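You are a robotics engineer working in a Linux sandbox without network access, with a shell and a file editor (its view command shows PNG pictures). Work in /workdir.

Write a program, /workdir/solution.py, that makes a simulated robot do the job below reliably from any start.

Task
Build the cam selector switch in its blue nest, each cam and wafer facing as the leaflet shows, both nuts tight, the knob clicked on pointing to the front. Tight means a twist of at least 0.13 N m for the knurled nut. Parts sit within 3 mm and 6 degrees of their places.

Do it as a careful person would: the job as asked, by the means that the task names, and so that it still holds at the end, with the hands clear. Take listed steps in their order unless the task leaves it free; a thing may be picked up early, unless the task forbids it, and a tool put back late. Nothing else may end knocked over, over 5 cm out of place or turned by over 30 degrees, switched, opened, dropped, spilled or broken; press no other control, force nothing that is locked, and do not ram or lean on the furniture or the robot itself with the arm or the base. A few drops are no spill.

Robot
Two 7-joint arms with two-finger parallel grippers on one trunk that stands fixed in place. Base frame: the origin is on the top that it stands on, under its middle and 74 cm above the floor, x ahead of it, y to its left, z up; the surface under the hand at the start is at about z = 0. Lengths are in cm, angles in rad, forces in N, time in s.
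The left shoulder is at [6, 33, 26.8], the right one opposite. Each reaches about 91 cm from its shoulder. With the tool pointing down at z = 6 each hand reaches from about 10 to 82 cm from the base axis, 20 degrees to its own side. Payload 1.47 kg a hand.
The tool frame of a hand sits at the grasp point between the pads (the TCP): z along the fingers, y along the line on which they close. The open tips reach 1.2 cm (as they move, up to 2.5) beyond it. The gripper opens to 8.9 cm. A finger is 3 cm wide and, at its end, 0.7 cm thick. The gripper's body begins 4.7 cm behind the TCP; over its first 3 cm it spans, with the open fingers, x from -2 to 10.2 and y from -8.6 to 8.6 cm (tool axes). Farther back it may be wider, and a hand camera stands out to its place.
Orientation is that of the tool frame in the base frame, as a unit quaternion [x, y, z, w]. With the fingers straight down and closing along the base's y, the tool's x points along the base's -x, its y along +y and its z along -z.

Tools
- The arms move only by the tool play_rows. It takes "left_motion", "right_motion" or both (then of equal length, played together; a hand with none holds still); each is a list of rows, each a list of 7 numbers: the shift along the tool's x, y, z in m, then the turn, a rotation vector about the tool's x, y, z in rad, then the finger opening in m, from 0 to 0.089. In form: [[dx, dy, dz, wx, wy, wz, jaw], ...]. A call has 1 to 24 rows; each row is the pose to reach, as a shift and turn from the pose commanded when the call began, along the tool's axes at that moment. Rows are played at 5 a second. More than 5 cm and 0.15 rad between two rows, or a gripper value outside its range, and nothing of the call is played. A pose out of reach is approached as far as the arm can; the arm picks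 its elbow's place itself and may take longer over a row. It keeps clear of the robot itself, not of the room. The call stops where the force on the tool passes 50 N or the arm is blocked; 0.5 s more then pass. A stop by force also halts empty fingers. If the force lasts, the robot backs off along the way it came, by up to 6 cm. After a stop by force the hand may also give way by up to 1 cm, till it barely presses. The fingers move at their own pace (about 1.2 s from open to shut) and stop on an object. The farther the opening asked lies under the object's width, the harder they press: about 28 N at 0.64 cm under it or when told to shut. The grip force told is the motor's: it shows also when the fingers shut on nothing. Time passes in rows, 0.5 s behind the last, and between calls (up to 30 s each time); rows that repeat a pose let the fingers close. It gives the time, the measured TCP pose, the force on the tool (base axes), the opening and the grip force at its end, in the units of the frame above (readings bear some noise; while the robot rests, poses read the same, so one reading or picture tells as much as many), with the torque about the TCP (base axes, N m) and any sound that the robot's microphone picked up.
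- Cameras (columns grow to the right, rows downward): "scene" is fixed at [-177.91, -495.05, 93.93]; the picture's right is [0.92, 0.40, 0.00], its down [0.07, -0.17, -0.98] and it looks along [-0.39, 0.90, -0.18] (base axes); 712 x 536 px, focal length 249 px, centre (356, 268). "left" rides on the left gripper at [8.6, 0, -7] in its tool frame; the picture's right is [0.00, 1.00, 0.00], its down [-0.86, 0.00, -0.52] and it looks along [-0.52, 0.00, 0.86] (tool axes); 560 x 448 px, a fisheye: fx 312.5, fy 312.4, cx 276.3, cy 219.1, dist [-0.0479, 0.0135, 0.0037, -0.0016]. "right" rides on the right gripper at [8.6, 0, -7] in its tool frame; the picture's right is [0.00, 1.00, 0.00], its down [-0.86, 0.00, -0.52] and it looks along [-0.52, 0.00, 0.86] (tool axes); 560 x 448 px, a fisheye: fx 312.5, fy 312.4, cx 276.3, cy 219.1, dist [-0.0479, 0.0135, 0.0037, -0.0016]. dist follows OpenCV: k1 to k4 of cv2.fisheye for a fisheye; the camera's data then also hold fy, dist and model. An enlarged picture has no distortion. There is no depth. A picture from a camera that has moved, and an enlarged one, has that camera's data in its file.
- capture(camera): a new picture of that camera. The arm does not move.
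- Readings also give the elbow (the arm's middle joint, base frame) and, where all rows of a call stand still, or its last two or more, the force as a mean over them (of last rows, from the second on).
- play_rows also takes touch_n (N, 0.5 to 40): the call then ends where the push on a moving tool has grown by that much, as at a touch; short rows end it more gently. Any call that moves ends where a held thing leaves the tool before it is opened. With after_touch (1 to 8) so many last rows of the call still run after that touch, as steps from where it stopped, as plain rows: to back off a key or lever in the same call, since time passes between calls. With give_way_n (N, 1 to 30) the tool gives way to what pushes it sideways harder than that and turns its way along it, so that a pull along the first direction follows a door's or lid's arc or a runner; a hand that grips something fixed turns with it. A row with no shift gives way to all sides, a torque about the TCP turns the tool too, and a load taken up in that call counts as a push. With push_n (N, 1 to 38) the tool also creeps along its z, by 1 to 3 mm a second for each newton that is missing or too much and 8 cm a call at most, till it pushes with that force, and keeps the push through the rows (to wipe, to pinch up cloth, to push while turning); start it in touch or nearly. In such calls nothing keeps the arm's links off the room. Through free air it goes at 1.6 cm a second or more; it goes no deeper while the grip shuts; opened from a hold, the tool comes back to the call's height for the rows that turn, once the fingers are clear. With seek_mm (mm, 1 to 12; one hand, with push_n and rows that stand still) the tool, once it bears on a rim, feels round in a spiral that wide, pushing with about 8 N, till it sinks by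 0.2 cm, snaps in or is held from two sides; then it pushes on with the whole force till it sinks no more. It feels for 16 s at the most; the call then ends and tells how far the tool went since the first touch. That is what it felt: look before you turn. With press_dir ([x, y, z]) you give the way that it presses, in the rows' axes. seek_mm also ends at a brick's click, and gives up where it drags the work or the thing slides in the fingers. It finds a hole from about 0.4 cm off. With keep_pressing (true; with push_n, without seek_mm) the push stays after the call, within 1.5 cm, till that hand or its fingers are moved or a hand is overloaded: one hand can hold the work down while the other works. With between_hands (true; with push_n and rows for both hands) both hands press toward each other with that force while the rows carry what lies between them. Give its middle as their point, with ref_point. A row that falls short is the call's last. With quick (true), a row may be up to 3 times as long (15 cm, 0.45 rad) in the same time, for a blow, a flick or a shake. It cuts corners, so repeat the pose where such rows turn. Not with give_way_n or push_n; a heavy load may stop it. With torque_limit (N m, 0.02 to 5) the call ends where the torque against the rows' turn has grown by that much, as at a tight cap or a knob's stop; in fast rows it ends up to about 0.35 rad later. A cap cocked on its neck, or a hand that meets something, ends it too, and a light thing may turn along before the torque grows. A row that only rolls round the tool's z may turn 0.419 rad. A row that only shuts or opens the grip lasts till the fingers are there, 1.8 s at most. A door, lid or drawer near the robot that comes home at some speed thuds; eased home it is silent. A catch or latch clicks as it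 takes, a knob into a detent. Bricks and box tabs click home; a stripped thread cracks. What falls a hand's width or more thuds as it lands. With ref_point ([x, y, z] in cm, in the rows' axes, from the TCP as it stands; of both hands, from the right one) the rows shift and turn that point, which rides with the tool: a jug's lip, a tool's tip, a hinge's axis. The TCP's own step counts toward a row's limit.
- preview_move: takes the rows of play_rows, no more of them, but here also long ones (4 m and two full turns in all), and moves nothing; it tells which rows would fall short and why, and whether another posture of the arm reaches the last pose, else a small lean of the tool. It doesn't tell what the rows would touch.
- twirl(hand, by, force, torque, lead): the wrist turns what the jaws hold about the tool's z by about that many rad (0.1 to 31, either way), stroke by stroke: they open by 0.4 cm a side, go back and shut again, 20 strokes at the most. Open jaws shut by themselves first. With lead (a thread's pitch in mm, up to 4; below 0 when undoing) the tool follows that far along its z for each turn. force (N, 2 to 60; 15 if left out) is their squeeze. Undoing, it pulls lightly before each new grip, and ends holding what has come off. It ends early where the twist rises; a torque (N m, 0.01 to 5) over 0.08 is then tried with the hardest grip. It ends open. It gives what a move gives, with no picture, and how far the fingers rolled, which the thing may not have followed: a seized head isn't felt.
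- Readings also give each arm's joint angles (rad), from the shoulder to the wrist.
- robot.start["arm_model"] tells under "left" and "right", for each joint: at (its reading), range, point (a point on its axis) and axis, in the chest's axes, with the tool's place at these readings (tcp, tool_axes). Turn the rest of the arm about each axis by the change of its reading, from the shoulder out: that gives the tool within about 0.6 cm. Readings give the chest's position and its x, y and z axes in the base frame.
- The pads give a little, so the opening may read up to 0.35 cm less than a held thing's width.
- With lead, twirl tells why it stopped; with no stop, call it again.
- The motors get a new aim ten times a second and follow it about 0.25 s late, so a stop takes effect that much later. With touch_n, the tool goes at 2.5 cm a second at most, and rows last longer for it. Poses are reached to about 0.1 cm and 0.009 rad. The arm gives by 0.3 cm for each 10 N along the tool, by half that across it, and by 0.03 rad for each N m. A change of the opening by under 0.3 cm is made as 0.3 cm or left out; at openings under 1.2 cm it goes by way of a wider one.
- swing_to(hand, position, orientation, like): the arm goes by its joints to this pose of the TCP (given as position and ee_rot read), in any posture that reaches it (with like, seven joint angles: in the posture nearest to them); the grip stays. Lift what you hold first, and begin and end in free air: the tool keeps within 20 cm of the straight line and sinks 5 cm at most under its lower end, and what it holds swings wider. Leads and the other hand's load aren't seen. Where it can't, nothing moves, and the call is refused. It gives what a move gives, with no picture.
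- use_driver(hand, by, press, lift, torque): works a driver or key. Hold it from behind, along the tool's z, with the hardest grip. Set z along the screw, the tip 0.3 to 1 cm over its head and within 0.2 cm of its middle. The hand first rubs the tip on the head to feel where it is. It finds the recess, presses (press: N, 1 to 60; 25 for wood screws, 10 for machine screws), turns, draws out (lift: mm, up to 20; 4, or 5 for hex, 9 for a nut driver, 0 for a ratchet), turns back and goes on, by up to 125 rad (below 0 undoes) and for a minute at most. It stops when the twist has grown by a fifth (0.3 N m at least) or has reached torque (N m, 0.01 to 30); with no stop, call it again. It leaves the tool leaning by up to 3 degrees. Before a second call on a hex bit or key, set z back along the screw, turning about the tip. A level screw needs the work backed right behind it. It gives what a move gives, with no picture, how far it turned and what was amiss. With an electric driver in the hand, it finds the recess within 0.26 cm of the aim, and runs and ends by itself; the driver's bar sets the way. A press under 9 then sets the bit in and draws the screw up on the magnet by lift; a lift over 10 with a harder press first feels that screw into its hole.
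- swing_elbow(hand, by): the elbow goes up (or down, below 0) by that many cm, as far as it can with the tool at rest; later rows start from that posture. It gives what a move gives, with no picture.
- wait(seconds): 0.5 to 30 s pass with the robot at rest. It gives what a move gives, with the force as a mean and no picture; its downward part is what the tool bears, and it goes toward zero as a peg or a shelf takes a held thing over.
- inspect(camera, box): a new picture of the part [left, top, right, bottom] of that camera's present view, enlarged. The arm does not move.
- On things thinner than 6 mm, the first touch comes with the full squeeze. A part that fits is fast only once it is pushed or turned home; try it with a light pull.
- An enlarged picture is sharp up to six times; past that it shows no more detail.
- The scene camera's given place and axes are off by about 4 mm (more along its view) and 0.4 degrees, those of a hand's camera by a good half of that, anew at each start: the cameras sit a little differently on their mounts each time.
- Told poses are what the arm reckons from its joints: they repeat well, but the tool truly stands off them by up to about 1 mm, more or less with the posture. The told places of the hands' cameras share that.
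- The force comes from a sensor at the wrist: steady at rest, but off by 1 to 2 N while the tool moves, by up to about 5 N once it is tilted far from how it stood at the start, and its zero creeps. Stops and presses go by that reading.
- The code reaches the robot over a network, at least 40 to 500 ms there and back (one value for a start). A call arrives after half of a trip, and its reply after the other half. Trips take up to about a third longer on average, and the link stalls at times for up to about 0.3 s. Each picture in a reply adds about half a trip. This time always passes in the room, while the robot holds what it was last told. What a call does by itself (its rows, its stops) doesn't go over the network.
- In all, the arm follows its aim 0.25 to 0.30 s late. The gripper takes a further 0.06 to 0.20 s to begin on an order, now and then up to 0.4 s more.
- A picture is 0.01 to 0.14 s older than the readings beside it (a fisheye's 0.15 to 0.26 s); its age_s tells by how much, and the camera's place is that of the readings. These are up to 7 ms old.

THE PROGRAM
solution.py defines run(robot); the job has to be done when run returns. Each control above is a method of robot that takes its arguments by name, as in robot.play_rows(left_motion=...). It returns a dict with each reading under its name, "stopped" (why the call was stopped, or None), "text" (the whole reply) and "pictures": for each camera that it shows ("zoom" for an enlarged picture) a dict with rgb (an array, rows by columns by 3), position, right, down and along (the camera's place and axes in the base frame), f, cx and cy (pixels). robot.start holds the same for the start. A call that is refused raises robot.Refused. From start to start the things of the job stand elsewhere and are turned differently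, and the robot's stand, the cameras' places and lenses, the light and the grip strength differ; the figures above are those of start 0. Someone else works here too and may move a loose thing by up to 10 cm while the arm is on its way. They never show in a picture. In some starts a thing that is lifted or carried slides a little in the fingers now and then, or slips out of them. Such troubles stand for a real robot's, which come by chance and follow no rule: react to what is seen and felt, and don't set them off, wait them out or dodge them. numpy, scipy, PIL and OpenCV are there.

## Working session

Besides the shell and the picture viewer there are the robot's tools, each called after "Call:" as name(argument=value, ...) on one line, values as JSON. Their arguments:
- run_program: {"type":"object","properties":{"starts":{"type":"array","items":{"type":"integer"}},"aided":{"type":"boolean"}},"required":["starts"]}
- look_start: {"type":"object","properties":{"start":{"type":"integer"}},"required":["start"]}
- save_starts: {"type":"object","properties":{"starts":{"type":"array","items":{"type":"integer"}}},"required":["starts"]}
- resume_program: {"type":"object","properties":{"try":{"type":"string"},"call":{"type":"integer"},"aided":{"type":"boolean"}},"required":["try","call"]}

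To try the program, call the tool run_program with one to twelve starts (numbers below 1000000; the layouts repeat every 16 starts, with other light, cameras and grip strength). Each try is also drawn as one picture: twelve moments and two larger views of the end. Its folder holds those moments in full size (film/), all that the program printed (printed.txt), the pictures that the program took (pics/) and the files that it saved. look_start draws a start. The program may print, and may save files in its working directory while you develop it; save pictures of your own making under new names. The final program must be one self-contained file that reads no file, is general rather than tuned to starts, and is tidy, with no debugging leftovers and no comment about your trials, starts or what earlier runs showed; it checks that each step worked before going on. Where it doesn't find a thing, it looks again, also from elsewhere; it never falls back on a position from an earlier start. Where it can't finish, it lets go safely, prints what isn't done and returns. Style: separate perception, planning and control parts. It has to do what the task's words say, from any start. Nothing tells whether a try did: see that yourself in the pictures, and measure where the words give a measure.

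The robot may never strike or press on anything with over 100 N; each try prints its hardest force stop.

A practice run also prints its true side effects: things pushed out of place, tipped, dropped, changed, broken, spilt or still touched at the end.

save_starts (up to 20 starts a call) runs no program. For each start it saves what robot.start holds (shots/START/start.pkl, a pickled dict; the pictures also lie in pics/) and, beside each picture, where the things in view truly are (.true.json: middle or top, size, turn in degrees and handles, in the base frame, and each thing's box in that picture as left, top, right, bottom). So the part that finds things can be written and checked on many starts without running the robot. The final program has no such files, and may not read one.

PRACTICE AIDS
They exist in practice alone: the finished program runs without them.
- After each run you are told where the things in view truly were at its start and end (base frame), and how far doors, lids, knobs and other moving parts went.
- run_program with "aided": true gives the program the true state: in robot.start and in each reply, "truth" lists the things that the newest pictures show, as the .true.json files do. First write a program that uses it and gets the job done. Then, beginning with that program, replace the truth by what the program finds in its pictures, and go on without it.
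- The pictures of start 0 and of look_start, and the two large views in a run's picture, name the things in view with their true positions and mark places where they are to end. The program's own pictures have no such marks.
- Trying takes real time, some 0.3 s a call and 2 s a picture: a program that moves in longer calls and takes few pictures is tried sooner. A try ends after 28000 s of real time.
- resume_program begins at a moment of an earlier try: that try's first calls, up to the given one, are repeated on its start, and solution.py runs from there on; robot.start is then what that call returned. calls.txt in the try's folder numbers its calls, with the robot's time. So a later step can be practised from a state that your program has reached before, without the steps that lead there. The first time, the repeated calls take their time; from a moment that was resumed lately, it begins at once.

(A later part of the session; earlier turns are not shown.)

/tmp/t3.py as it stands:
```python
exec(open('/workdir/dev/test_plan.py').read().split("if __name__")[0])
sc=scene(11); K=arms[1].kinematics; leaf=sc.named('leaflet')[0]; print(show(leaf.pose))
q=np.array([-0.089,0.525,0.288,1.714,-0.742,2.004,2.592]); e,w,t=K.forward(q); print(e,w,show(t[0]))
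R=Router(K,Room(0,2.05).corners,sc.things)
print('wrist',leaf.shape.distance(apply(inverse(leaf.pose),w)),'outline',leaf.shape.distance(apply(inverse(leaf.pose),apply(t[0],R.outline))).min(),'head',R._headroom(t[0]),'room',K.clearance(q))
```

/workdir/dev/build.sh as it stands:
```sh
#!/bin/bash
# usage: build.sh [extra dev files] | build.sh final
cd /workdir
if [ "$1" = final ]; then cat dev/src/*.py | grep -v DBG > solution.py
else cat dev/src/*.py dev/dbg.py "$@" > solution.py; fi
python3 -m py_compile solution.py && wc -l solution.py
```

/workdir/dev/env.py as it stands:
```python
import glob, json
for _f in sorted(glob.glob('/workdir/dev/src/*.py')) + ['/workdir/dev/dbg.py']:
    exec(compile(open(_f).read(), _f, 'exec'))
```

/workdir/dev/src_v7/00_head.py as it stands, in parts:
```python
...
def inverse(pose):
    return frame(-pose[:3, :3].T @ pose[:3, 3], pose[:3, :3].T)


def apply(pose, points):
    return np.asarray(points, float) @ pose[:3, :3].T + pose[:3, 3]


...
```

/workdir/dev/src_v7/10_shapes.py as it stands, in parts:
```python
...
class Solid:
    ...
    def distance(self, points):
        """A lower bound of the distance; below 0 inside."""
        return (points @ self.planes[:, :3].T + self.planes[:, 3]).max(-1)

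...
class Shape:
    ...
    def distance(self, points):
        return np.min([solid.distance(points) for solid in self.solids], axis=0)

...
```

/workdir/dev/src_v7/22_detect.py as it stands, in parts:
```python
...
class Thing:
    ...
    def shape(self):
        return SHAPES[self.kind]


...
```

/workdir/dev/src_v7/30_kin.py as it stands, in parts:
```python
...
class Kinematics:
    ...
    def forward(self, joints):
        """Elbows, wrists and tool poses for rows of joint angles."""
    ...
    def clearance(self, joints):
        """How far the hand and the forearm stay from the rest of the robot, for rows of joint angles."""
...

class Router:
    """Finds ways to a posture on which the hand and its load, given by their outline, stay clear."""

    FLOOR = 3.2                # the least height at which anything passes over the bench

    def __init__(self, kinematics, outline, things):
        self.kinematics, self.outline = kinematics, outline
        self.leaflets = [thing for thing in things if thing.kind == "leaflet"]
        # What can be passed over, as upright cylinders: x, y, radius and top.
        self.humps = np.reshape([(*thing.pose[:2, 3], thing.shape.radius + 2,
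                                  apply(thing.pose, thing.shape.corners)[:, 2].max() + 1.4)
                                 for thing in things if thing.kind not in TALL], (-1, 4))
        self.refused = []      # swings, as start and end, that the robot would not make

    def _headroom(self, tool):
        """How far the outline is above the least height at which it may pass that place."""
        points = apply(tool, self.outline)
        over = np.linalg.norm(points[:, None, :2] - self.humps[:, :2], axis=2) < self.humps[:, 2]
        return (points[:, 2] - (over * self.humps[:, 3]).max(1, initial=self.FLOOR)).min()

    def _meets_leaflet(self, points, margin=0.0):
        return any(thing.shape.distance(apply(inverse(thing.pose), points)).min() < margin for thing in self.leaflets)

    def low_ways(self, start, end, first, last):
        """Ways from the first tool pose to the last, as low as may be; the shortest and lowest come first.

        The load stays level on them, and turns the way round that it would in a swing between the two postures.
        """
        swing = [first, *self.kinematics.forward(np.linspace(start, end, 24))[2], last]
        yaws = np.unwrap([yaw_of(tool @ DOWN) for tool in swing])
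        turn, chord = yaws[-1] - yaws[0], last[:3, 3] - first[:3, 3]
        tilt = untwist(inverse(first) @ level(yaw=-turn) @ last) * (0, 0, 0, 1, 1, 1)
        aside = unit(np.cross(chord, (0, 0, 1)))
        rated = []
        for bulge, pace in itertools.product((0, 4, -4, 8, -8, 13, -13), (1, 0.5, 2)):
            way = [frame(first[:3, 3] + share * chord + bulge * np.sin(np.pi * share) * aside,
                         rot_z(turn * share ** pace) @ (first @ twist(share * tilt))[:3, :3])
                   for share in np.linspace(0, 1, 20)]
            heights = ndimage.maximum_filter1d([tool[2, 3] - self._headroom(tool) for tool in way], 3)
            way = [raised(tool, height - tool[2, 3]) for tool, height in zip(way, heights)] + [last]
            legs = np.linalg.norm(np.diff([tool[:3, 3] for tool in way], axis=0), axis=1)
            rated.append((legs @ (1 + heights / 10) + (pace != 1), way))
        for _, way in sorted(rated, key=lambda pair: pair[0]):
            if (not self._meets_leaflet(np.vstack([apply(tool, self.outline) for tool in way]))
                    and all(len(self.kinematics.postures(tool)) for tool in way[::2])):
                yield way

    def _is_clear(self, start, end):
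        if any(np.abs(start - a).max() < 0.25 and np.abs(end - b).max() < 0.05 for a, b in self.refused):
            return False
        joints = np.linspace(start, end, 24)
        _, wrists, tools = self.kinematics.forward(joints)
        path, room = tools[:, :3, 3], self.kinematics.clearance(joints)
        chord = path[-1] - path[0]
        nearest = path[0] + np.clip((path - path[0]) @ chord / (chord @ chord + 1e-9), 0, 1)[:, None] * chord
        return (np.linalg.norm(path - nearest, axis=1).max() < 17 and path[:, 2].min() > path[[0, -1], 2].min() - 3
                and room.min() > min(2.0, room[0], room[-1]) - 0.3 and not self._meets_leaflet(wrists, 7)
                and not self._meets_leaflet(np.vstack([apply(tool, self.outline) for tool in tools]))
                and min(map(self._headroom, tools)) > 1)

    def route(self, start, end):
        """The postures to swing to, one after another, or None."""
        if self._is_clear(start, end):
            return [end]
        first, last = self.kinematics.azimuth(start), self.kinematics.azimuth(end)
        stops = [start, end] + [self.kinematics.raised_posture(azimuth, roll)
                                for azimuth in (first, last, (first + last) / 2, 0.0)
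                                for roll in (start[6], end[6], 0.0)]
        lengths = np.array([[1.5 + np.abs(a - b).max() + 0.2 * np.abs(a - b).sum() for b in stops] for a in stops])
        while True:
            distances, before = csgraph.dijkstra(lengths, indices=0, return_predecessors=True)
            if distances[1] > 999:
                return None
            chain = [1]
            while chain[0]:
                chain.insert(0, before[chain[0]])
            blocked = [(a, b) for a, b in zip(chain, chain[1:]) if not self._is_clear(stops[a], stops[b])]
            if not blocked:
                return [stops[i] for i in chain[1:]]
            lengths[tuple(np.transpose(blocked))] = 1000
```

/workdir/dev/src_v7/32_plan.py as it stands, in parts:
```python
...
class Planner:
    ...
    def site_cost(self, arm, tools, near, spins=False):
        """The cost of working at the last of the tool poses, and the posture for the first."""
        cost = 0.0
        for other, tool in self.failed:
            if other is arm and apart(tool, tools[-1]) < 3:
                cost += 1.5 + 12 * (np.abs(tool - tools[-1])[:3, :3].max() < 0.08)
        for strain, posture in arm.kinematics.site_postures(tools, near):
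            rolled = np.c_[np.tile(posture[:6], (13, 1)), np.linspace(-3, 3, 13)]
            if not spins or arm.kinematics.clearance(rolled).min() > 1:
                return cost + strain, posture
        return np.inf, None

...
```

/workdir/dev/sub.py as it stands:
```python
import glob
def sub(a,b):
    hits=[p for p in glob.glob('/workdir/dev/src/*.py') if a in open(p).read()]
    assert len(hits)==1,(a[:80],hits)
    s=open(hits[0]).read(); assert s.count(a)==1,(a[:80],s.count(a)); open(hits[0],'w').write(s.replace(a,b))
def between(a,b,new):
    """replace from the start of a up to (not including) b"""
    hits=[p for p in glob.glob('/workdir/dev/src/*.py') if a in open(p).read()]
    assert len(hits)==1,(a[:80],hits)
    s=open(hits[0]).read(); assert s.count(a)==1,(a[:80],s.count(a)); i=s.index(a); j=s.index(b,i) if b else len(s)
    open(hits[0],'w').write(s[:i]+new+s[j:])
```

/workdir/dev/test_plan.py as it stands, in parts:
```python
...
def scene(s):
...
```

```bash
cd /workdir; python3 - <<'E'
exec(open('/workdir/dev/sub.py').read())
sub('''class Router:
''', '''WRIST_BERTH = 7.0              # how far the wrist's middle keeps from the leaflet


def leaflet_gap(things, points):
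    return min((thing.shape.distance(apply(inverse(thing.pose), points)).min()
                for thing in things if thing.kind == "leaflet"), default=np.inf)


class Router:
''')
sub('''        self.kinematics, self.outline = kinematics, outline
        self.leaflets = [thing for thing in things if thing.kind == "leaflet"]
''', '''        self.kinematics, self.outline, self.things = kinematics, outline, things
''')
between('    def _meets_leaflet(', '    def low_ways(', '')
sub('''            if (not self._meets_leaflet(np.vstack([apply(tool, self.outline) for tool in way]))
''', '''            if (leaflet_gap(self.things, np.vstack([apply(tool, self.outline) for tool in way])) > 0
''')
between('    def _is_clear(self, start, end):', '    def route(', '''    def _is_clear(self, start, end):
        """Whether a swing keeps all margins; one that is not kept at the start may only not shrink further."""
        if any(np.abs(start - a).max() < 0.25 and np.abs(end - b).max() < 0.05 for a, b in self.refused):
            return False
        joints = np.linspace(start, end, 24)
        _, wrists, tools = self.kinematics.forward(joints)
        path, room = tools[:, :3, 3], self.kinematics.clearance(joints)
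        chord = path[-1] - path[0]
        nearest = path[0] + np.clip((path - path[0]) @ chord / (chord @ chord + 1e-9), 0, 1)[:, None] * chord
        spare = np.array([(self._headroom(tool) - 1, leaflet_gap(self.things, apply(tool, self.outline)),
                           leaflet_gap(self.things, wrist) - WRIST_BERTH) for tool, wrist in zip(tools, wrists)])
        return (np.linalg.norm(path - nearest, axis=1).max() < 17 and path[:, 2].min() > path[[0, -1], 2].min() - 3
                and room.min() > min(2.0, room[0], room[-1]) - 0.3
                and (spare.min(0) > np.minimum(spare[0] - 0.3, 0)).all())

''')
sub('''            if not spins or arm.kinematics.clearance(rolled).min() > 1:
                return cost + strain, posture
''', '''            wrist, sink = arm.kinematics.forward(posture)[1], tools[-1][:3, 3] - tools[0][:3, 3]
            berth = min(leaflet_gap(self.scene.fixed, wrist), leaflet_gap(self.scene.fixed, wrist + sink) + 2)
            if berth > WRIST_BERTH and (not spins or arm.kinematics.clearance(rolled).min() > 1):
                return cost + strain, posture
''')
E
cat >> /tmp/t3.py <<'E'
for end in ([-0.397,-0.334,0,2.257,0,1.219,-0.9],[-1.4,0.35,0,1.5,0,1.292,0],[-0.126,-0.322,-0.248,2.44,-0.103,1.021,-2.65]):
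    t0=time.time(); r=R.route(q,np.array(end)); print(r and np.array(r), time.time()-t0)
E
python3 /tmp/t3.py; (for g in "0 1 2 3" "4 5 6 7" "8 9 10 11" "12 13 14 15"; do python3 dev/test_plan.py $g > "/tmp/plan_${g// /_}.txt" 2>&1 & done; wait; cat /tmp/plan_0* /tmp/plan_4* /tmp/plan_8* /tmp/plan_12*); nproc
```

```text
[47.875 0.375 0.000 | yaw -98.78 tilt 0.00 0.00]
[[ 25.109 -33.197  49.621]] [[ 56.31  -25.999  35.206]] [44.785 -43.362 19.957 | yaw 50.98 tilt 36.55 38.92]
wrist [5.953] outline 2.2072464039680937 head 14.338815990579391 room [25.769]
[[-0.397 -0.334  0.     2.257  0.     1.219 -0.9  ]] 0.0032455921173095703
[[-1.4    0.35   0.     1.5    0.     1.292  0.   ]] 0.0028486251831054688
[[-0.126 -0.322 -0.248  2.44  -0.103  1.021 -2.65 ]] 0.0026307106018066406
start 0
  red cam     right cost 8.7 lean 0.0 gcost 4.4 yaw -90 lift 0.2 gap 0.21  52.3s [ 31.8 -18.1]
  wafer      RELOCATE wafer right cost 8.4 lean 0.3 gcost 7.0 yaw 180 lift 0.0 gap 0.45  2.8s [15.4 20.3]
  blue cam   RELOCATE blue cam left cost 13.3 lean 0.5 gcost 11.9 yaw -30 lift 0.0 gap 0.45  5.0s [ 19.  -31.5]
start 1
  red cam    RELOCATE red cam left cost 6.6 lean 0.2 gcost 4.8 yaw -158 lift 0.0 gap 0.45  14.3s [ 20.9 -24.1]
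  blue cam   RELOCATE blue cam right cost 13.1 lean 0.5 gcost 11.9 yaw -173 lift 0.0 gap 0.45  9.6s [ 13.7 -45. ]
  nut        RELOCATE nut right cost 8.5 lean 0.2 gcost 5.6 yaw 180 lift 0.0 gap 0.60  4.2s [ 26.9 -34.9]
start 2
  red cam    RELOCATE red cam left cost 26.6 lean 0.5 gcost 16.9 yaw -90 lift 0.0 gap 0.45  4.1s [ 14.8 -32. ]
  blue cam   RELOCATE blue cam right cost 15.1 lean 0.6 gcost 13.7 yaw -173 lift 0.0 gap 0.45  5.9s [ 16.6 -38.2]
  wafer       right cost 13.1 lean 0.1 gcost 8.8 yaw -90 lift 0.0 gap 0.40  1.9s [19.5 19.9]
  green cam  RELOCATE green cam right cost 11.7 lean -0.4 gcost 9.8 yaw 22 lift 0.0 gap 0.45  8.0s [ 19.7 -43.7]
start 3
  red cam    RELOCATE red cam left cost 19.1 lean 0.5 gcost 15.9 yaw -90 lift 0.0 gap 0.45  2.5s [ 14.2 -27.9]
  blue cam   RELOCATE blue cam right cost 26.5 lean 0.6 gcost 19.2 yaw 90 lift 0.0 gap 0.45  3.2s [ 14.9 -35.9]
  wafer      RELOCATE wafer right cost 12.4 lean 0.2 gcost 9.6 yaw 90 lift 0.0 gap 0.45  2.7s [13.3 18.6]
  green cam  RELOCATE green cam right cost 11.3 lean 0.4 gcost 9.8 yaw 22 lift 0.0 gap 0.45  7.8s [ 22.4 -39.3]
  nut        RELOCATE nut left cost 7.1 lean 0.2 gcost 5.6 yaw 180 lift 0.0 gap 0.60  2.4s [ 21.7 -24.2]
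start 4
  red cam    RELOCATE red cam right cost 36.9 lean 0.6 gcost 28.4 yaw 60 lift 0.0 gap 0.45  4.3s [ 15.2 -34.6]
  blue cam    right cost 11.4 lean -0.2 gcost 5.6 yaw 150 lift 0.0 gap 0.20  12.0s [ 20.5 -49. ]
  wafer       right cost 11.1 lean 0.1 gcost 8.8 yaw -90 lift 0.0 gap 0.40  1.1s [22.5 24.5]
  green cam  RELOCATE green cam left cost 15.2 lean 0.3 gcost 11.1 yaw 90 lift 0.0 gap 0.45  11.4s [ 20.  -32.5]
  plate      RELOCATE plate right cost 13.6 lean 0.4 gcost 12.0 yaw 75 lift 0.0 gap 0.72  34.8s [ 27.4 -26.1]
start 5
  red cam    RELOCATE red cam left cost 17.4 lean 0.5 gcost 15.9 yaw -90 lift 0.0 gap 0.45  3.8s [ 15.7 -30.1]
  blue cam   RELOCATE blue cam left cost 13.1 lean 0.5 gcost 11.9 yaw -7 lift 0.0 gap 0.45  5.4s [ 11.9 -24. ]
  wafer      RELOCATE wafer left cost 11.1 lean 0.3 gcost 7.0 yaw 0 lift 0.0 gap 0.45  3.3s [26.5 37.2]
start 6
  red cam    RELOCATE red cam left cost 36.2 lean 0.6 gcost 33.5 yaw -60 lift 0.0 gap 0.45  4.4s [  8.5 -25.2]
  wafer      RELOCATE wafer right cost 8.4 lean 0.3 gcost 7.0 yaw 180 lift 0.0 gap 0.45  2.5s [12.3 20. ]
  blue cam   RELOCATE blue cam right cost 14.0 lean 0.5 gcost 11.9 yaw -158 lift 0.0 gap 0.45  10.7s [ 19.5 -38. ]
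  wafer      RELOCATE wafer right cost 11.9 lean -0.4 gcost 9.3 yaw 0 lift 0.0 gap 0.45  3.5s [24.5 31.6]
  green cam  RELOCATE green cam left cost 16.0 lean -0.2 gcost 12.5 yaw 90 lift 0.0 gap 0.45  28.6s [ 20.5 -19.3]
  knob       RELOCATE knob right cost 7.0 lean 0.4 gcost 6.4 yaw -99 lift 0.0 gap 0.85  6.0s [ 16.3 -47.7]
start 7
  red cam    RELOCATE red cam right cost 12.6 lean -0.4 gcost 9.8 yaw 22 lift 0.0 gap 0.45  5.6s [ 18.8 -43.1]
start 8
  base       RELOCATE base right cost 9.0 lean -0.5 gcost 7.9 yaw 0 lift 0.0 gap 7.82  5.8s [ 10. -18.]
  red cam    RELOCATE red cam right cost 14.5 lean 0.6 gcost 13.7 yaw -158 lift 0.0 gap 0.45  6.8s [ 16.6 -38.7]
  blue cam    right cost 10.3 lean 0.2 gcost 5.6 yaw -150 lift 0.0 gap 0.20  15.3s [ 22.3 -49.5]
  nut         right cost 9.7 lean 0.0 gcost 0.8 yaw -90 lift 0.0 gap 0.35  34.9s [ 33.3 -35.8]
start 9
  red cam    RELOCATE red cam left cost 9.6 lean 0.3 gcost 7.1 yaw -30 lift 0.0 gap 0.45  11.9s [ 12.8 -19.5]
  wafer      RELOCATE wafer right cost 13.4 lean 0.4 gcost 9.3 yaw 180 lift 0.0 gap 0.45  4.0s [18.9 23.5]
  wafer      RELOCATE wafer right cost 15.5 lean 0.6 gcost 13.5 yaw 180 lift 0.0 gap 0.45  3.9s [22.  39.3]
start 10
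  base        right cost 13.4 lean 0.2 gcost 7.8 yaw -90 lift 0.0 gap 7.47  3.2s [ 8.8 16. ]
  red cam     left cost 10.0 lean 0.1 gcost 8.0 yaw -90 lift 0.0 gap 0.38  11.8s [11.1 -2. ]
  wafer      RELOCATE wafer left cost 15.2 lean 0.5 gcost 11.7 yaw 0 lift 0.0 gap 0.45  2.8s [21.4 38.5]
start 11
  red cam    RELOCATE red cam right cost 15.3 lean 0.6 gcost 13.7 yaw -158 lift 0.0 gap 0.45  7.4s [ 19.6 -35.1]
  plate       left cost 12.4 lean 0.2 gcost 8.1 yaw 105 lift 0.0 gap 0.31  2.2s [ 14.4 -17. ]
start 12
  red cam     left cost 8.8 lean 0.0 gcost 4.4 yaw -90 lift 0.2 gap 0.21  8.9s [ 29. -21.]
  blue cam   RELOCATE blue cam right cost 15.5 lean 0.6 gcost 13.7 yaw -158 lift 0.0 gap 0.45  6.7s [ 18.2 -38.4]
  wafer      RELOCATE wafer left cost 11.1 lean 0.3 gcost 7.0 yaw 180 lift 0.0 gap 0.45  2.4s [22.1 40.5]
start 13
  red cam    RELOCATE red cam left cost 14.4 lean 0.3 gcost 7.1 yaw -150 lift 0.0 gap 0.45  8.3s [ 18.4 -27.7]
  blue cam   RELOCATE blue cam right cost 21.3 lean 0.6 gcost 17.7 yaw -90 lift 0.0 gap 0.45  4.0s [ 16.2 -35.8]
  wafer       left cost 13.1 lean 0.2 gcost 6.2 yaw 180 lift 0.0 gap 0.40  1.3s [23.9 42.1]
start 14
  red cam    RELOCATE red cam right cost 18.7 lean 0.6 gcost 13.7 yaw -150 lift 0.0 gap 0.45  4.5s [ 15.9 -29.7]
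  wafer       right cost 13.2 lean 0.2 gcost 9.6 yaw -90 lift 0.0 gap 0.20  1.6s [18.  19.9]
  blue cam   RELOCATE blue cam right cost 13.3 lean 0.5 gcost 11.9 yaw -150 lift 0.0 gap 0.45  10.4s [ 18.4 -41.3]
  green cam  RELOCATE green cam left cost 12.2 lean 0.4 gcost 9.8 yaw 158 lift 0.0 gap 0.45  10.0s [ 20.2 -36.2]
  wafer      RELOCATE wafer right cost 16.2 lean 0.6 gcost 13.7 yaw 180 lift 0.0 gap 0.45  4.2s [23.  36.2]
start 15
  red cam    RELOCATE red cam left cost 6.1 lean 0.1 gcost 2.4 yaw 172 lift 0.0 gap 0.45  19.4s [ 16.8 -18.5]
  blue cam    left cost 11.0 lean -0.2 gcost 5.6 yaw 150 lift 0.0 gap 0.20  6.4s [ 26.3 -34.7]
  wafer      RELOCATE wafer right cost 11.3 lean 0.4 gcost 9.3 yaw 180 lift 0.0 gap 0.45  3.2s [20.2 26.8]
2
```

```bash
cd /workdir; rm -rf dev/src_v8; cp -r dev/src dev/src_v8; dev/build.sh final; grep -n "DBG\| log(\|snap(\|keep(\|show(" solution.py | grep -v "np.log" | head; awk 'length>120 {print FILENAME": "FNR}' solution.py; python3 - <<'E'
import ast, re, collections
src=open('/workdir/solution.py').read(); tree=ast.parse(src)
names=[n.name for n in ast.walk(tree) if isinstance(n,(ast.FunctionDef,ast.ClassDef))]+[t.id for n in tree.body if isinstance(n,ast.Assign) for t in n.targets if isinstance(t,ast.Name)]
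words=collections.Counter(re.findall(r'\w+',src))
print('unused', [n for n in names if words[n]<2 and n!='__init__'])
print('triple blank', [m.start() for m in re.finditer(r'\n\n\n\n',src)])
E
sed -n '/def _check_cam/,$p' solution.py
```

```text
2243 solution.py
unused []
triple blank []
    def _check_cam(self):
        """Looks at the cam in the uppermost wafer; if it has turned on the shaft, both count as loose again."""
        cam, wafer = self.scene.built[-2:]
        litter = [thing for thing in self.scene.loose if apart(thing.pose, cam.pose) < 3]
        if litter:
            self.handler.move_aside(litter)
        arm = self.scout.idle_arm
        if apart(arm.aim, cam.pose) < 3 or arm.travel(self.scout.viewpoint(arm, cam.pose, TRANSIT)):
            fit = self._inspect(arm, cam, cam.pose)
            if fit.share > 0.6 and abs(wrap(yaw_of(fit.pose) - yaw_of(cam.pose))) > self.CAM_PLAY:
                print(f"The {cam.name} has turned on the shaft and is set on again.")
                del self.scene.built[-2:]
                self.scene.loose += [replace(cam, pose=fit.pose), wafer]
                self.stirred = False
                self.handler.move_aside([wafer])
        self.stirred = False

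    def _advance(self, attempt):
        """One try at the next step."""
        if self.stirred and self.scene.built and self.scene.built[-1].kind == "wafer":
            self._check_cam()
        plan = self._plan(STEPS[len(self.scene.built)], attempt)
        if plan:
            self.stirred = True
            self._build_in(plan)

    def _build(self):
        attempts = [0] * len(STEPS)
        while (number := len(self.scene.built)) < len(STEPS):
            if attempts[number] == 16:
                raise Lost(f"the {STEPS[number].name} could not be built in")
            try:
                self._advance(attempts[number])
            except Trouble as trouble:
                self._recover(trouble)
            attempts[number] += 1

    def run(self):
        try:
            self.scout.prepare()
            self._build()
            print("The switch is built.")
        except (Trouble, Lost) as trouble:
            missing = [step.name for step in STEPS[len(self.scene.built):]]
            print(f"Not finished: {trouble}. Still to go on: {', '.join(missing) or 'nothing'}.")
        for arm in self.arms:
            if arm.load:
                arm.move(raised(arm.aim, -arm.load_pose[2, 3]), step=0.4, touch_n=3)
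                self.handler.let_go(arm)
            arm.park()


def run(robot):
    Builder(robot).run()
```

Call:
run_program(starts=[124,125,126,127,128,129,130,131,132,133,138,139])

```text
start 124: the program ran to its end; ended at 893 s after 587 calls; force stops 0; side effects: none; picture: runs/060_start124/film.png
truly, at the start (base frame, cm): oven thermostat middle [18.0, -1.3, 5.1], turned 17.0 degrees; red switch cam middle [29.0, -21.6, 0.5], turned -104.0 degrees; yellow switch cam middle [29.2, -39.9, 0.5], turned 19.0 degrees; contact wafer middle [36.3, 16.1, 0.5], turned 40.0 degrees; blue switch cam middle [18.4, -38.6, 0.5], turned -94.0 degrees; green switch cam middle [29.3, -32.6, 0.5], turned -7.0 degrees; contact wafer middle [33.4, 35.0, 0.5], turned -112.0 degrees; selector front plate middle [15.1, -19.1, 0.7], turned 144.0 degrees; knurled nut middle [39.5, -9.5, 0.6], turned -20.0 degrees; knurled nut middle [37.9, -17.0, 0.6], turned -75.0 degrees; selector knob middle [33.4, -46.4, 1.0], turned -115.0 degrees; selector switch leaflet middle [58.1, -10.0, 13.3], turned -96.0 degrees
truly, at the end (base frame, cm): oven thermostat middle [30.7, -3.0, 6.3], turned -92.0 degrees; red switch cam middle [30.2, -3.0, 4.6], turned 177.0 degrees; contact wafer middle [30.0, -3.0, 5.7], turned -92.0 degrees; contact wafer middle [30.0, -2.9, 4.6], turned -92.0 degrees; contact wafer middle [30.0, -3.0, 7.9], turned -92.0 degrees; green switch cam middle [30.5, -3.3, 7.8], turned -92.0 degrees; contact wafer middle [30.0, -3.0, 6.8], turned -92.0 degrees; selector front plate middle [30.4, -3.0, 9.2], turned 88.0 degrees; knurled nut middle [30.6, 0.3, 9.3], turned -130.0 degrees; knurled nut middle [30.4, -6.3, 9.3], turned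 172.0 degrees; selector knob middle [30.5, -3.0, 11.1], turned -92.0 degrees
Trying again: the base slipped out of the fingers.
The switch is built.

start 125: the program ran to its end; ended at 854 s after 545 calls; force stops 0; side effects: none; picture: runs/060_start125/film.png
truly, at the start (base frame, cm): oven thermostat middle [31.4, 13.9, 5.1], turned 33.0 degrees; red switch cam middle [19.1, -28.0, 0.5], turned -40.0 degrees; contact wafer middle [10.2, 15.2, 0.5], turned -114.0 degrees; yellow switch cam middle [37.8, -24.8, 0.5], turned -6.0 degrees; contact wafer middle [34.5, 26.0, 0.5], turned -129.0 degrees; blue switch cam middle [16.6, -36.1, 0.5], turned -95.0 degrees; contact wafer middle [24.3, 41.8, 0.5], turned 64.0 degrees; green switch cam middle [31.3, -22.3, 0.5], turned 54.0 degrees; contact wafer middle [39.7, 38.3, 0.5], turned 118.0 degrees; selector front plate middle [18.6, -7.3, 0.7], turned 14.0 degrees; knurled nut middle [37.6, -13.7, 0.6], turned 58.0 degrees; knurled nut middle [42.7, -14.7, 0.6], turned -77.0 degrees; selector knob middle [28.5, -44.4, 1.0], turned 122.0 degrees; selector switch leaflet middle [59.7, 2.0, 13.3], turned -86.0 degrees
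truly, at the end (base frame, cm): oven thermostat middle [30.7, -3.0, 6.3], turned -92.0 degrees; red switch cam middle [30.2, -2.9, 4.6], turned 178.0 degrees; contact wafer middle [30.0, -3.0, 4.6], turned -92.0 degrees; yellow switch cam middle [30.5, -2.7, 5.7], turned 88.0 degrees; contact wafer middle [30.0, -2.9, 5.7], turned -92.0 degrees; blue switch cam middle [30.8, -3.0, 6.7], turned -2.0 degrees; contact wafer middle [30.0, -3.0, 7.9], turned -93.0 degrees; green switch cam middle [30.5, -3.3, 7.8], turned -91.0 degrees; contact wafer middle [30.0, -2.9, 6.8], turned -92.0 degrees; selector front plate middle [30.5, -3.0, 9.2], turned 88.0 degrees; knurled nut middle [30.6, 0.3, 9.3], turned 131.0 degrees; knurled nut middle [30.4, -6.3, 9.3], turned -9.0 degrees; selector knob middle [30.5, -3.0, 11.1], turned -92.0 degrees
The switch is built.

start 126: the program ran to its end; ended at 971 s after 610 calls; force stops 0; side effects: none; picture: runs/060_start126/film.png
truly, at the start (base frame, cm): oven thermostat middle [16.5, 5.5, 5.1], turned -144.0 degrees; red switch cam middle [16.5, -29.9, 0.5], turned -35.0 degrees; contact wafer middle [17.6, 19.8, 0.5], turned -106.0 degrees; yellow switch cam middle [29.7, -39.4, 0.5], turned 73.0 degrees; contact wafer middle [33.7, 15.4, 0.5], turned -87.0 degrees; blue switch cam middle [18.3, -41.6, 0.5], turned -92.0 degrees; contact wafer middle [22.5, 35.9, 0.5], turned -83.0 degrees; green switch cam middle [20.3, -35.9, 0.5], turned 49.0 degrees; contact wafer middle [34.5, 34.3, 0.5], turned -59.0 degrees; selector front plate middle [36.0, -29.0, 0.7], turned -3.0 degrees; knurled nut middle [38.4, -18.1, 0.6], turned -59.0 degrees; knurled nut middle [24.2, -18.2, 0.6], turned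 -62.0 degrees; selector knob middle [26.9, -45.6, 1.0], turned 81.0 degrees; selector switch leaflet middle [53.2, -7.8, 13.3], turned -85.0 degrees
truly, at the end (base frame, cm): oven thermostat middle [25.7, -8.0, 6.3], turned -92.0 degrees; red switch cam middle [25.2, -7.9, 4.6], turned 178.0 degrees; contact wafer middle [25.0, -8.0, 5.7], turned -92.0 degrees; yellow switch cam middle [25.5, -7.7, 5.7], turned 88.0 degrees; contact wafer middle [25.0, -8.0, 4.6], turned -92.0 degrees; contact wafer middle [25.0, -8.0, 7.9], turned -93.0 degrees; green switch cam middle [25.5, -8.3, 7.8], turned -92.0 degrees; contact wafer middle [25.0, -7.9, 6.8], turned -92.0 degrees; selector front plate middle [25.5, -8.0, 9.2], turned 88.0 degrees; knurled nut middle [25.4, -11.3, 9.3], turned 5.0 degrees; knurled nut middle [25.6, -4.7, 9.3], turned -81.0 degrees; selector knob middle [25.5, -8.0, 11.1], turned -92.0 degrees
The switch is built.

start 127: the program ran to its end; ended at 1024 s after 565 calls; force stops 0; side effects: none; picture: runs/060_start127/film.png
truly, at the start (base frame, cm): oven thermostat middle [28.0, 10.7, 5.1], turned -66.0 degrees; red switch cam middle [17.3, -18.1, 0.5], turned 57.0 degrees; contact wafer middle [17.1, 14.7, 0.5], turned -106.0 degrees; yellow switch cam middle [42.1, -21.5, 0.5], turned -86.0 degrees; contact wafer middle [31.9, 26.2, 0.5], turned -96.0 degrees; blue switch cam middle [26.7, -35.0, 0.5], turned -99.0 degrees; contact wafer middle [19.5, 27.0, 0.5], turned -85.0 degrees; green switch cam middle [31.1, -22.0, 0.5], turned 79.0 degrees; contact wafer middle [52.0, 28.0, 0.5], turned -90.0 degrees; selector front plate middle [17.0, -11.1, 0.7], turned 177.0 degrees; knurled nut middle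 [44.4, -5.7, 0.6], turned 173.0 degrees; knurled nut middle [36.7, -21.8, 0.6], turned -99.0 degrees; selector knob middle [23.5, -48.4, 1.0], turned 96.0 degrees; selector switch leaflet middle [59.0, -0.9, 13.3], turned -92.0 degrees
truly, at the end (base frame, cm): oven thermostat middle [30.7, -3.0, 6.3], turned -92.0 degrees; red switch cam middle [30.1, -3.0, 4.6], turned 178.0 degrees; contact wafer middle [30.0, -3.0, 4.6], turned -92.0 degrees; yellow switch cam middle [30.5, -2.7, 5.7], turned 88.0 degrees; contact wafer middle [30.0, -3.0, 5.7], turned -92.0 degrees; blue switch cam middle [30.8, -3.0, 6.7], turned -2.0 degrees; contact wafer middle [30.0, -2.9, 7.9], turned -92.0 degrees; contact wafer middle [30.0, -3.0, 6.8], turned -92.0 degrees; selector front plate middle [30.5, -3.0, 9.2], turned -92.0 degrees; knurled nut middle [30.6, 0.3, 9.3], turned -111.0 degrees; knurled nut middle [30.4, -6.3, 9.3], turned -31.0 degrees; selector knob middle [30.5, -3.0, 11.1], turned -92.0 degrees
Trying again: the wafer is not where it was seen.
The switch is built.

start 128: the program ran to its end; ended at 910 s after 533 calls; force stops 0; side effects: none; picture: runs/060_start128/film.png
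truly, at the start (base frame, cm): oven thermostat middle [14.8, -2.4, 5.1], turned -31.0 degrees; red switch cam middle [31.9, -17.7, 0.5], turned 26.0 degrees; contact wafer middle [15.1, 20.1, 0.5], turned -85.0 degrees; yellow switch cam middle [35.0, -32.6, 0.5], turned -46.0 degrees; contact wafer middle [41.6, 20.5, 0.5], turned -60.0 degrees; blue switch cam middle [19.3, -32.1, 0.5], turned -85.0 degrees; contact wafer middle [25.4, 42.2, 0.5], turned -139.0 degrees; green switch cam middle [30.4, -26.4, 0.5], turned -168.0 degrees; contact wafer middle [44.8, 40.4, 0.5], turned -109.0 degrees; selector front plate middle [29.9, 13.3, 0.7], turned 180.0 degrees; knurled nut middle [21.5, -13.0, 0.6], turned -128.0 degrees; knurled nut middle [44.2, -19.5, 0.6], turned -96.0 degrees; selector knob middle [25.1, -43.4, 1.0], turned 48.0 degrees; selector switch leaflet middle [60.2, -8.8, 13.3], turned -90.0 degrees
truly, at the end (base frame, cm): oven thermostat middle [30.7, -3.0, 6.3], turned -92.0 degrees; red switch cam middle [30.1, -3.0, 4.6], turned 178.0 degrees; contact wafer middle [30.0, -3.0, 5.7], turned -92.0 degrees; yellow switch cam middle [30.5, -2.6, 5.7], turned 88.0 degrees; contact wafer middle [30.0, -2.9, 4.6], turned -92.0 degrees; blue switch cam middle [30.8, -3.0, 6.7], turned -2.0 degrees; contact wafer middle [30.0, -3.0, 6.8], turned -92.0 degrees; green switch cam middle [30.5, -3.3, 7.8], turned -92.0 degrees; contact wafer middle [30.0, -2.9, 7.9], turned -92.0 degrees; selector front plate middle [30.5, -3.0, 9.2], turned 88.0 degrees; knurled nut middle [30.6, 0.3, 9.3], turned -58.0 degrees; knurled nut middle [30.4, -6.3, 9.3], turned -120.0 degrees; selector knob middle [30.5, -3.0, 11.1], turned -93.0 degrees
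The switch is built.

start 129: the program ran to its end; ended at 1749 s after 854 calls; force stops 0; side effects: none; picture: runs/060_start129/film.png
truly, at the start (base frame, cm): oven thermostat middle [14.0, -7.8, 5.1], turned -141.0 degrees; red switch cam middle [20.7, -24.2, 0.5], turned -13.0 degrees; contact wafer middle [24.0, 7.6, 0.5], turned -95.0 degrees; yellow switch cam middle [33.4, -43.7, 0.5], turned 171.0 degrees; contact wafer middle [34.2, 6.3, 0.5], turned -101.0 degrees; blue switch cam middle [13.2, -45.5, 0.5], turned -79.0 degrees; contact wafer middle [22.1, 20.2, 0.5], turned -112.0 degrees; green switch cam middle [27.5, -41.1, 0.5], turned 52.0 degrees; contact wafer middle [37.3, 23.2, 0.5], turned -82.0 degrees; selector front plate middle [42.4, -16.9, 0.7], turned -68.0 degrees; knurled nut middle [34.5, -25.7, 0.6], turned -108.0 degrees; knurled nut middle [26.4, -35.1, 0.6], turned -128.0 degrees; selector knob middle [41.0, -53.7, 1.0], turned -118.0 degrees; selector switch leaflet middle [59.8, -20.7, 13.3], turned -94.0 degrees
truly, at the end (base frame, cm): oven thermostat middle [30.7, -13.0, 6.3], turned -92.0 degrees; red switch cam middle [30.1, -13.0, 4.6], turned 178.0 degrees; contact wafer middle [30.0, -13.0, 5.7], turned -92.0 degrees; yellow switch cam middle [30.5, -12.7, 5.7], turned 88.0 degrees; contact wafer middle [30.0, -13.0, 4.6], turned 88.0 degrees; blue switch cam middle [30.8, -13.0, 6.7], turned -2.0 degrees; contact wafer middle [30.0, -13.0, 6.8], turned -92.0 degrees; green switch cam middle [30.5, -13.3, 7.8], turned -92.0 degrees; contact wafer middle [30.0, -13.0, 7.9], turned -92.0 degrees; selector front plate middle [30.5, -13.0, 9.2], turned -92.0 degrees; knurled nut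 middle [30.6, -9.7, 9.3], turned -35.0 degrees; knurled nut middle [30.4, -16.3, 9.3], turned -59.0 degrees; selector knob middle [30.5, -13.0, 11.1], turned -92.0 degrees
Trying again: the red cam slipped out of the fingers.
Trying again: the red cam slipped out of the fingers.
Trying again: the wafer is not at its seat.
Trying again: the green cam slipped out of the fingers.
The switch is built.

start 130: the program ran to its end; ended at 1104 s after 572 calls; force stops 0; side effects: none; picture: runs/060_start130/film.png
truly, at the start (base frame, cm): oven thermostat middle [30.6, -2.1, 5.1], turned 80.0 degrees; red switch cam middle [15.1, -32.4, 0.5], turned -84.0 degrees; contact wafer middle [13.4, 4.2, 0.5], turned -171.0 degrees; yellow switch cam middle [37.8, -41.3, 0.5], turned 5.0 degrees; contact wafer middle [32.7, 11.6, 0.5], turned -114.0 degrees; blue switch cam middle [17.0, -38.4, 0.5], turned -56.0 degrees; contact wafer middle [18.8, 19.9, 0.5], turned -107.0 degrees; green switch cam middle [19.9, -44.0, 0.5], turned -82.0 degrees; contact wafer middle [51.3, 22.1, 0.5], turned -49.0 degrees; selector front plate middle [14.4, -17.0, 0.7], turned -105.0 degrees; knurled nut middle [42.7, -26.8, 0.6], turned -58.0 degrees; knurled nut middle [35.9, -33.6, 0.6], turned -64.0 degrees; selector knob middle [18.3, -62.0, 1.0], turned 64.0 degrees; selector switch leaflet middle [60.1, -24.7, 13.3], turned -92.0 degrees
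truly, at the end (base frame, cm): oven thermostat middle [30.7, -18.0, 6.3], turned -92.0 degrees; red switch cam middle [30.2, -17.9, 4.6], turned 178.0 degrees; contact wafer middle [30.0, -17.9, 4.6], turned -92.0 degrees; yellow switch cam middle [30.5, -17.6, 5.7], turned 88.0 degrees; contact wafer middle [30.0, -17.9, 5.7], turned -92.0 degrees; contact wafer middle [30.0, -17.9, 6.8], turned -92.0 degrees; contact wafer middle [30.0, -17.9, 7.9], turned -92.0 degrees; selector front plate middle [30.5, -18.0, 9.2], turned -92.0 degrees; knurled nut middle [30.6, -14.7, 9.3], turned -73.0 degrees; knurled nut middle [30.4, -21.3, 9.3], turned 6.0 degrees; selector knob middle [30.5, -18.0, 11.1], turned -92.0 degrees
Trying again: the green cam is not where it was seen.
The switch is built.

start 131: the program ran to its end; ended at 1016 s after 603 calls; force stops 0; side effects: none; picture: runs/060_start131/film.png
truly, at the start (base frame, cm): oven thermostat middle [18.5, -6.3, 5.1], turned 55.0 degrees; red switch cam middle [14.4, -28.1, 0.5], turned -38.0 degrees; contact wafer middle [19.1, 6.0, 0.5], turned 117.0 degrees; yellow switch cam middle [40.5, -43.1, 0.5], turned -36.0 degrees; contact wafer middle [30.7, 10.0, 0.5], turned -102.0 degrees; blue switch cam middle [14.8, -35.6, 0.5], turned 83.0 degrees; contact wafer middle [13.7, 18.3, 0.5], turned 52.0 degrees; green switch cam middle [22.3, -39.0, 0.5], turned 104.0 degrees; contact wafer middle [53.4, 22.7, 0.5], turned -120.0 degrees; selector front plate middle [36.4, -2.6, 1.3], turned 83.0 degrees; knurled nut middle [21.7, -24.2, 0.6], turned -91.0 degrees; knurled nut middle [29.6, -31.9, 0.6], turned -127.0 degrees; selector knob middle [41.5, -49.9, 1.0], turned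 76.0 degrees; selector switch leaflet middle [59.2, -23.1, 13.3], turned -84.0 degrees
truly, at the end (base frame, cm): oven thermostat middle [30.7, -13.0, 6.3], turned -92.0 degrees; red switch cam middle [30.1, -13.0, 4.6], turned 179.0 degrees; contact wafer middle [30.0, -12.9, 4.6], turned -93.0 degrees; yellow switch cam middle [30.5, -12.7, 5.7], turned 89.0 degrees; contact wafer middle [30.0, -12.9, 5.7], turned -92.0 degrees; blue switch cam middle [30.8, -13.0, 6.7], turned -2.0 degrees; contact wafer middle [30.0, -12.9, 7.9], turned -92.0 degrees; green switch cam middle [30.5, -13.3, 7.8], turned -92.0 degrees; contact wafer middle [30.0, -12.9, 6.8], turned -92.0 degrees; selector front plate middle [30.5, -13.0, 9.2], turned 88.0 degrees; knurled nut middle [30.4, -16.3, 9.3], turned -34.0 degrees; knurled nut middle [30.6, -9.7, 9.3], turned -56.0 degrees; selector knob middle [30.5, -13.0, 11.1], turned -92.0 degrees
The switch is built.

start 132: the program ran to its end; ended at 921 s after 559 calls; force stops 0; side effects: none; picture: runs/060_start132/film.png
truly, at the start (base frame, cm): oven thermostat middle [18.5, -7.3, 5.1], turned 49.0 degrees; red switch cam middle [15.1, -34.3, 0.5], turned 107.0 degrees; contact wafer middle [19.0, 8.9, 0.5], turned 58.0 degrees; yellow switch cam middle [33.5, -54.6, 0.5], turned -5.0 degrees; contact wafer middle [41.7, 5.7, 0.5], turned -79.0 degrees; blue switch cam middle [20.3, -48.8, 0.5], turned 145.0 degrees; contact wafer middle [21.9, 24.6, 0.5], turned -114.0 degrees; green switch cam middle [19.8, -32.1, 0.5], turned 102.0 degrees; contact wafer middle [36.9, 27.6, 0.5], turned -62.0 degrees; selector front plate middle [27.4, -26.1, 1.9], turned 50.0 degrees; knurled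 nut middle [36.3, -29.0, 0.6], turned 74.0 degrees; knurled nut middle [30.5, -36.1, 0.6], turned 133.0 degrees; selector knob middle [23.8, -55.5, 1.0], turned -108.0 degrees; selector switch leaflet middle [56.4, -30.6, 13.3], turned -105.0 degrees
truly, at the end (base frame, cm): oven thermostat middle [30.7, -18.0, 6.3], turned -92.0 degrees; red switch cam middle [30.2, -18.0, 4.6], turned 179.0 degrees; contact wafer middle [30.0, -18.0, 5.7], turned -92.0 degrees; contact wafer middle [30.0, -17.9, 4.6], turned -92.0 degrees; contact wafer middle [30.0, -18.0, 6.8], turned -92.0 degrees; green switch cam middle [30.5, -18.3, 7.8], turned -96.0 degrees; contact wafer middle [30.0, -18.0, 7.9], turned -92.0 degrees; selector front plate middle [30.5, -18.0, 9.2], turned 88.0 degrees; knurled nut middle [30.6, -14.7, 9.3], turned 145.0 degrees; knurled nut middle [30.4, -21.3, 9.3], turned 111.0 degrees; selector knob middle [30.5, -18.0, 11.1], turned -93.0 degrees
The switch is built.

start 133: the program ran to its end; ended at 1262 s after 752 calls; force stops 0; side effects: none; picture: runs/060_start133/film.png
truly, at the start (base frame, cm): oven thermostat middle [46.8, 19.5, 5.1], turned 132.0 degrees; red switch cam middle [15.9, -30.1, 0.5], turned -68.0 degrees; contact wafer middle [19.7, 12.2, 0.5], turned -113.0 degrees; yellow switch cam middle [24.8, -28.3, 0.5], turned -39.0 degrees; contact wafer middle [34.4, 25.0, 0.5], turned -101.0 degrees; blue switch cam middle [11.7, -23.9, 0.5], turned -137.0 degrees; contact wafer middle [25.8, 37.2, 0.5], turned -101.0 degrees; green switch cam middle [29.4, -22.6, 0.5], turned 37.0 degrees; contact wafer middle [45.6, 36.1, 0.5], turned -122.0 degrees; selector front plate middle [38.8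, -33.6, 0.7], turned 73.0 degrees; knurled nut middle [36.8, -13.3, 0.6], turned 35.0 degrees; knurled nut middle [41.2, -10.8, 0.6], turned -121.0 degrees; selector knob middle [38.7, -42.3, 1.0], turned 46.0 degrees; selector switch leaflet middle [56.8, -13.1, 13.3], turned -88.0 degrees
truly, at the end (base frame, cm): oven thermostat middle [30.7, -3.0, 6.3], turned -92.0 degrees; red switch cam middle [30.2, -3.0, 4.6], turned 178.0 degrees; contact wafer middle [30.0, -2.9, 4.6], turned -92.0 degrees; yellow switch cam middle [30.5, -2.7, 5.7], turned 88.0 degrees; contact wafer middle [30.0, -2.9, 5.7], turned -92.0 degrees; blue switch cam middle [30.9, -3.0, 6.7], turned -1.0 degrees; contact wafer middle [30.0, -2.9, 7.9], turned -92.0 degrees; green switch cam middle [30.5, -3.3, 7.8], turned -92.0 degrees; contact wafer middle [30.0, -2.9, 6.8], turned -92.0 degrees; selector front plate middle [30.5, -3.0, 9.2], turned 88.0 degrees; knurled nut middle [30.6, 0.3, 9.3], turned -80.0 degrees; knurled nut middle [30.4, -6.3, 9.3], turned 37.0 degrees; selector knob middle [30.5, -3.0, 11.1], turned -92.0 degrees
The red cam has turned on the shaft and is set on again.
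Trying again: the wafer is not where it was seen.
Trying again: the green cam slipped out of the fingers.
The switch is built.

start 138: the program ran to its end; ended at 990 s after 605 calls; force stops 0; side effects: none; picture: runs/060_start138/film.png
truly, at the start (base frame, cm): oven thermostat middle [8.7, 15.8, 5.1], turned 163.0 degrees; red switch cam middle [11.1, -2.3, 0.5], turned -75.0 degrees; contact wafer middle [20.9, 38.6, 0.5], turned -102.0 degrees; yellow switch cam middle [17.9, -16.7, 0.5], turned -117.0 degrees; contact wafer middle [34.4, 38.7, 0.5], turned 156.0 degrees; blue switch cam middle [25.2, -8.7, 0.5], turned -139.0 degrees; contact wafer middle [18.0, 55.3, 0.5], turned -100.0 degrees; green switch cam middle [43.2, -9.4, 0.5], turned 79.0 degrees; contact wafer middle [40.5, 60.2, 0.5], turned 94.0 degrees; selector front plate middle [41.8, 24.5, 0.7], turned -158.0 degrees; knurled nut middle [40.5, 9.4, 0.6], turned -54.0 degrees; knurled nut middle [35.8, 5.6, 0.6], turned -118.0 degrees; selector knob middle [29.1, -25.2, 1.0], turned -30.0 degrees; selector switch leaflet middle [60.7, 19.4, 13.3], turned -90.0 degrees
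truly, at the end (base frame, cm): oven thermostat middle [30.7, 17.0, 6.3], turned -92.0 degrees; contact wafer middle [30.0, 17.1, 7.9], turned -92.0 degrees; contact wafer middle [30.0, 17.1, 4.6], turned -92.0 degrees; blue switch cam middle [30.8, 17.0, 6.7], turned -2.0 degrees; contact wafer middle [30.0, 17.1, 5.7], turned -92.0 degrees; green switch cam middle [30.5, 16.7, 7.8], turned -92.0 degrees; contact wafer middle [30.0, 17.1, 6.8], turned -92.0 degrees; selector front plate middle [30.5, 17.0, 9.2], turned -92.0 degrees; knurled nut middle [30.4, 13.7, 9.3], turned -168.0 degrees; knurled nut middle [30.6, 20.3, 9.3], turned -47.0 degrees; selector knob middle [30.5, 17.0, 11.1], turned -92.0 degrees
Trying again: the base slipped out of the fingers.
Trying again: the green cam slipped out of the fingers.
The switch is built.

start 139: the program ran to its end; ended at 1050 s after 651 calls; force stops 0; side effects: none; picture: runs/060_start139/film.png
truly, at the start (base frame, cm): oven thermostat middle [21.1, 3.9, 5.1], turned 52.0 degrees; red switch cam middle [19.9, -35.6, 0.5], turned -77.0 degrees; contact wafer middle [21.1, 18.8, 0.5], turned -72.0 degrees; yellow switch cam middle [37.3, -47.8, 0.5], turned -5.0 degrees; contact wafer middle [38.6, 9.5, 0.5], turned -93.0 degrees; blue switch cam middle [32.0, -50.6, 0.5], turned 60.0 degrees; contact wafer middle [21.3, 32.1, 0.5], turned -21.0 degrees; green switch cam middle [27.1, -39.8, 0.5], turned 92.0 degrees; contact wafer middle [33.8, 23.3, 0.5], turned -93.0 degrees; selector front plate middle [14.5, -17.2, 0.7], turned -85.0 degrees; knurled nut middle [34.8, -25.2, 0.6], turned 81.0 degrees; knurled nut middle [39.5, -22.4, 0.6], turned -123.0 degrees; selector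 knob middle [27.8, -57.3, 1.0], turned 79.0 degrees; selector switch leaflet middle [57.3, -0.9, 13.3], turned -99.0 degrees
truly, at the end (base frame, cm): oven thermostat middle [30.7, -13.0, 6.3], turned -92.0 degrees; contact wafer middle [30.0, -12.9, 5.7], turned -92.0 degrees; contact wafer middle [30.0, -12.9, 4.6], turned -92.0 degrees; contact wafer middle [30.0, -13.0, 7.9], turned -92.0 degrees; contact wafer middle [30.0, -12.9, 6.8], turned -92.0 degrees; selector front plate middle [30.4, -13.0, 9.2], turned -92.0 degrees; knurled nut middle [30.6, -9.7, 9.3], turned 154.0 degrees; knurled nut middle [30.4, -16.3, 9.3], turned 107.0 degrees; selector knob middle [30.5, -13.0, 11.1], turned -92.0 degrees
Trying again: the wafer is not where it was seen.
Trying again: the nut slipped out of the fingers.
The switch is built.
```

```bash
cd /workdir; python3 dev/replay.py 060_start132 30.5 -18.0 340 470; echo; python3 dev/replay.py 060_start133 30.5 -3.0 120 215; ls runs/060_start129/pics/*.png | sed 's/.*\///; s/.png//' | awk -F_ '$1>230 && $1<480' | tr '\n' ' '
```

```text
346 toolz 15.9 base -89.6 (0.63) nest -90.2 (0.76) | blue cam 2.8 (0.94)
353 toolz 15.0 base -89.6 (0.66) nest -89.6 (0.67) | blue cam 2.5 (0.73) | green cam 2.4 (0.92)
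372 toolz 15.6 base -89.6 (0.57) nest -90.3 (0.54)
381 toolz 14.9 base -89.5 (0.57) nest -90.2 (0.81) | blue cam 2.9 (0.81) | green cam 2.7 (0.91)
384 toolz 14.9 base -89.4 (0.83) nest -89.7 (0.64) | red cam 3.1 (0.77) | yellow cam 1.0 (0.76) | blue cam 2.7 (0.85) | green cam 2.4 (0.99)
401 toolz 15.9 base -93.1 (0.50) nest -90.0 (0.76) | yellow cam 6.2 (0.74)
409 toolz 14.8 base -89.4 (0.55) nest -89.9 (0.74)
428 toolz 14.3 base -89.3 (0.48) nest -90.1 (0.58)

152 toolz 15.5 base -90.4 (0.88) nest -90.0 (0.95)
160 toolz 14.9 base -90.2 (0.99) nest -92.0 (0.00) | red cam -4.0 (0.92)
181 toolz 15.9 base -90.2 (0.72) nest -90.3 (0.70)
191 toolz 15.1 base -90.2 (0.79) nest -90.1 (0.83) | red cam -4.3 (0.94)
194 toolz 15.1 base -90.3 (0.96) nest -92.0 (0.00) | red cam -4.6 (0.98) | green cam 2.9 (0.80)
200 toolz 10.6 base -90.4 (0.84) nest -90.2 (0.90)
239_zoom 246_right 249_right 253_right 256_zoom 259_zoom 262_zoom 268_zoom 278_zoom 286_right 289_right 292_right 295_zoom 299_zoom 302_zoom 308_zoom 319_zoom 321_zoom 329_zoom 335_zoom 348_zoom 351_right 354_right 357_right 360_zoom 363_zoom 366_zoom 372_zoom 383_zoom 392_zoom 395_zoom 401_zoom 411_zoom 419_zoom 425_zoom 435_zoom 444_zoom 447_zoom 453_zoom 463_zoom 472_zoom 
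```

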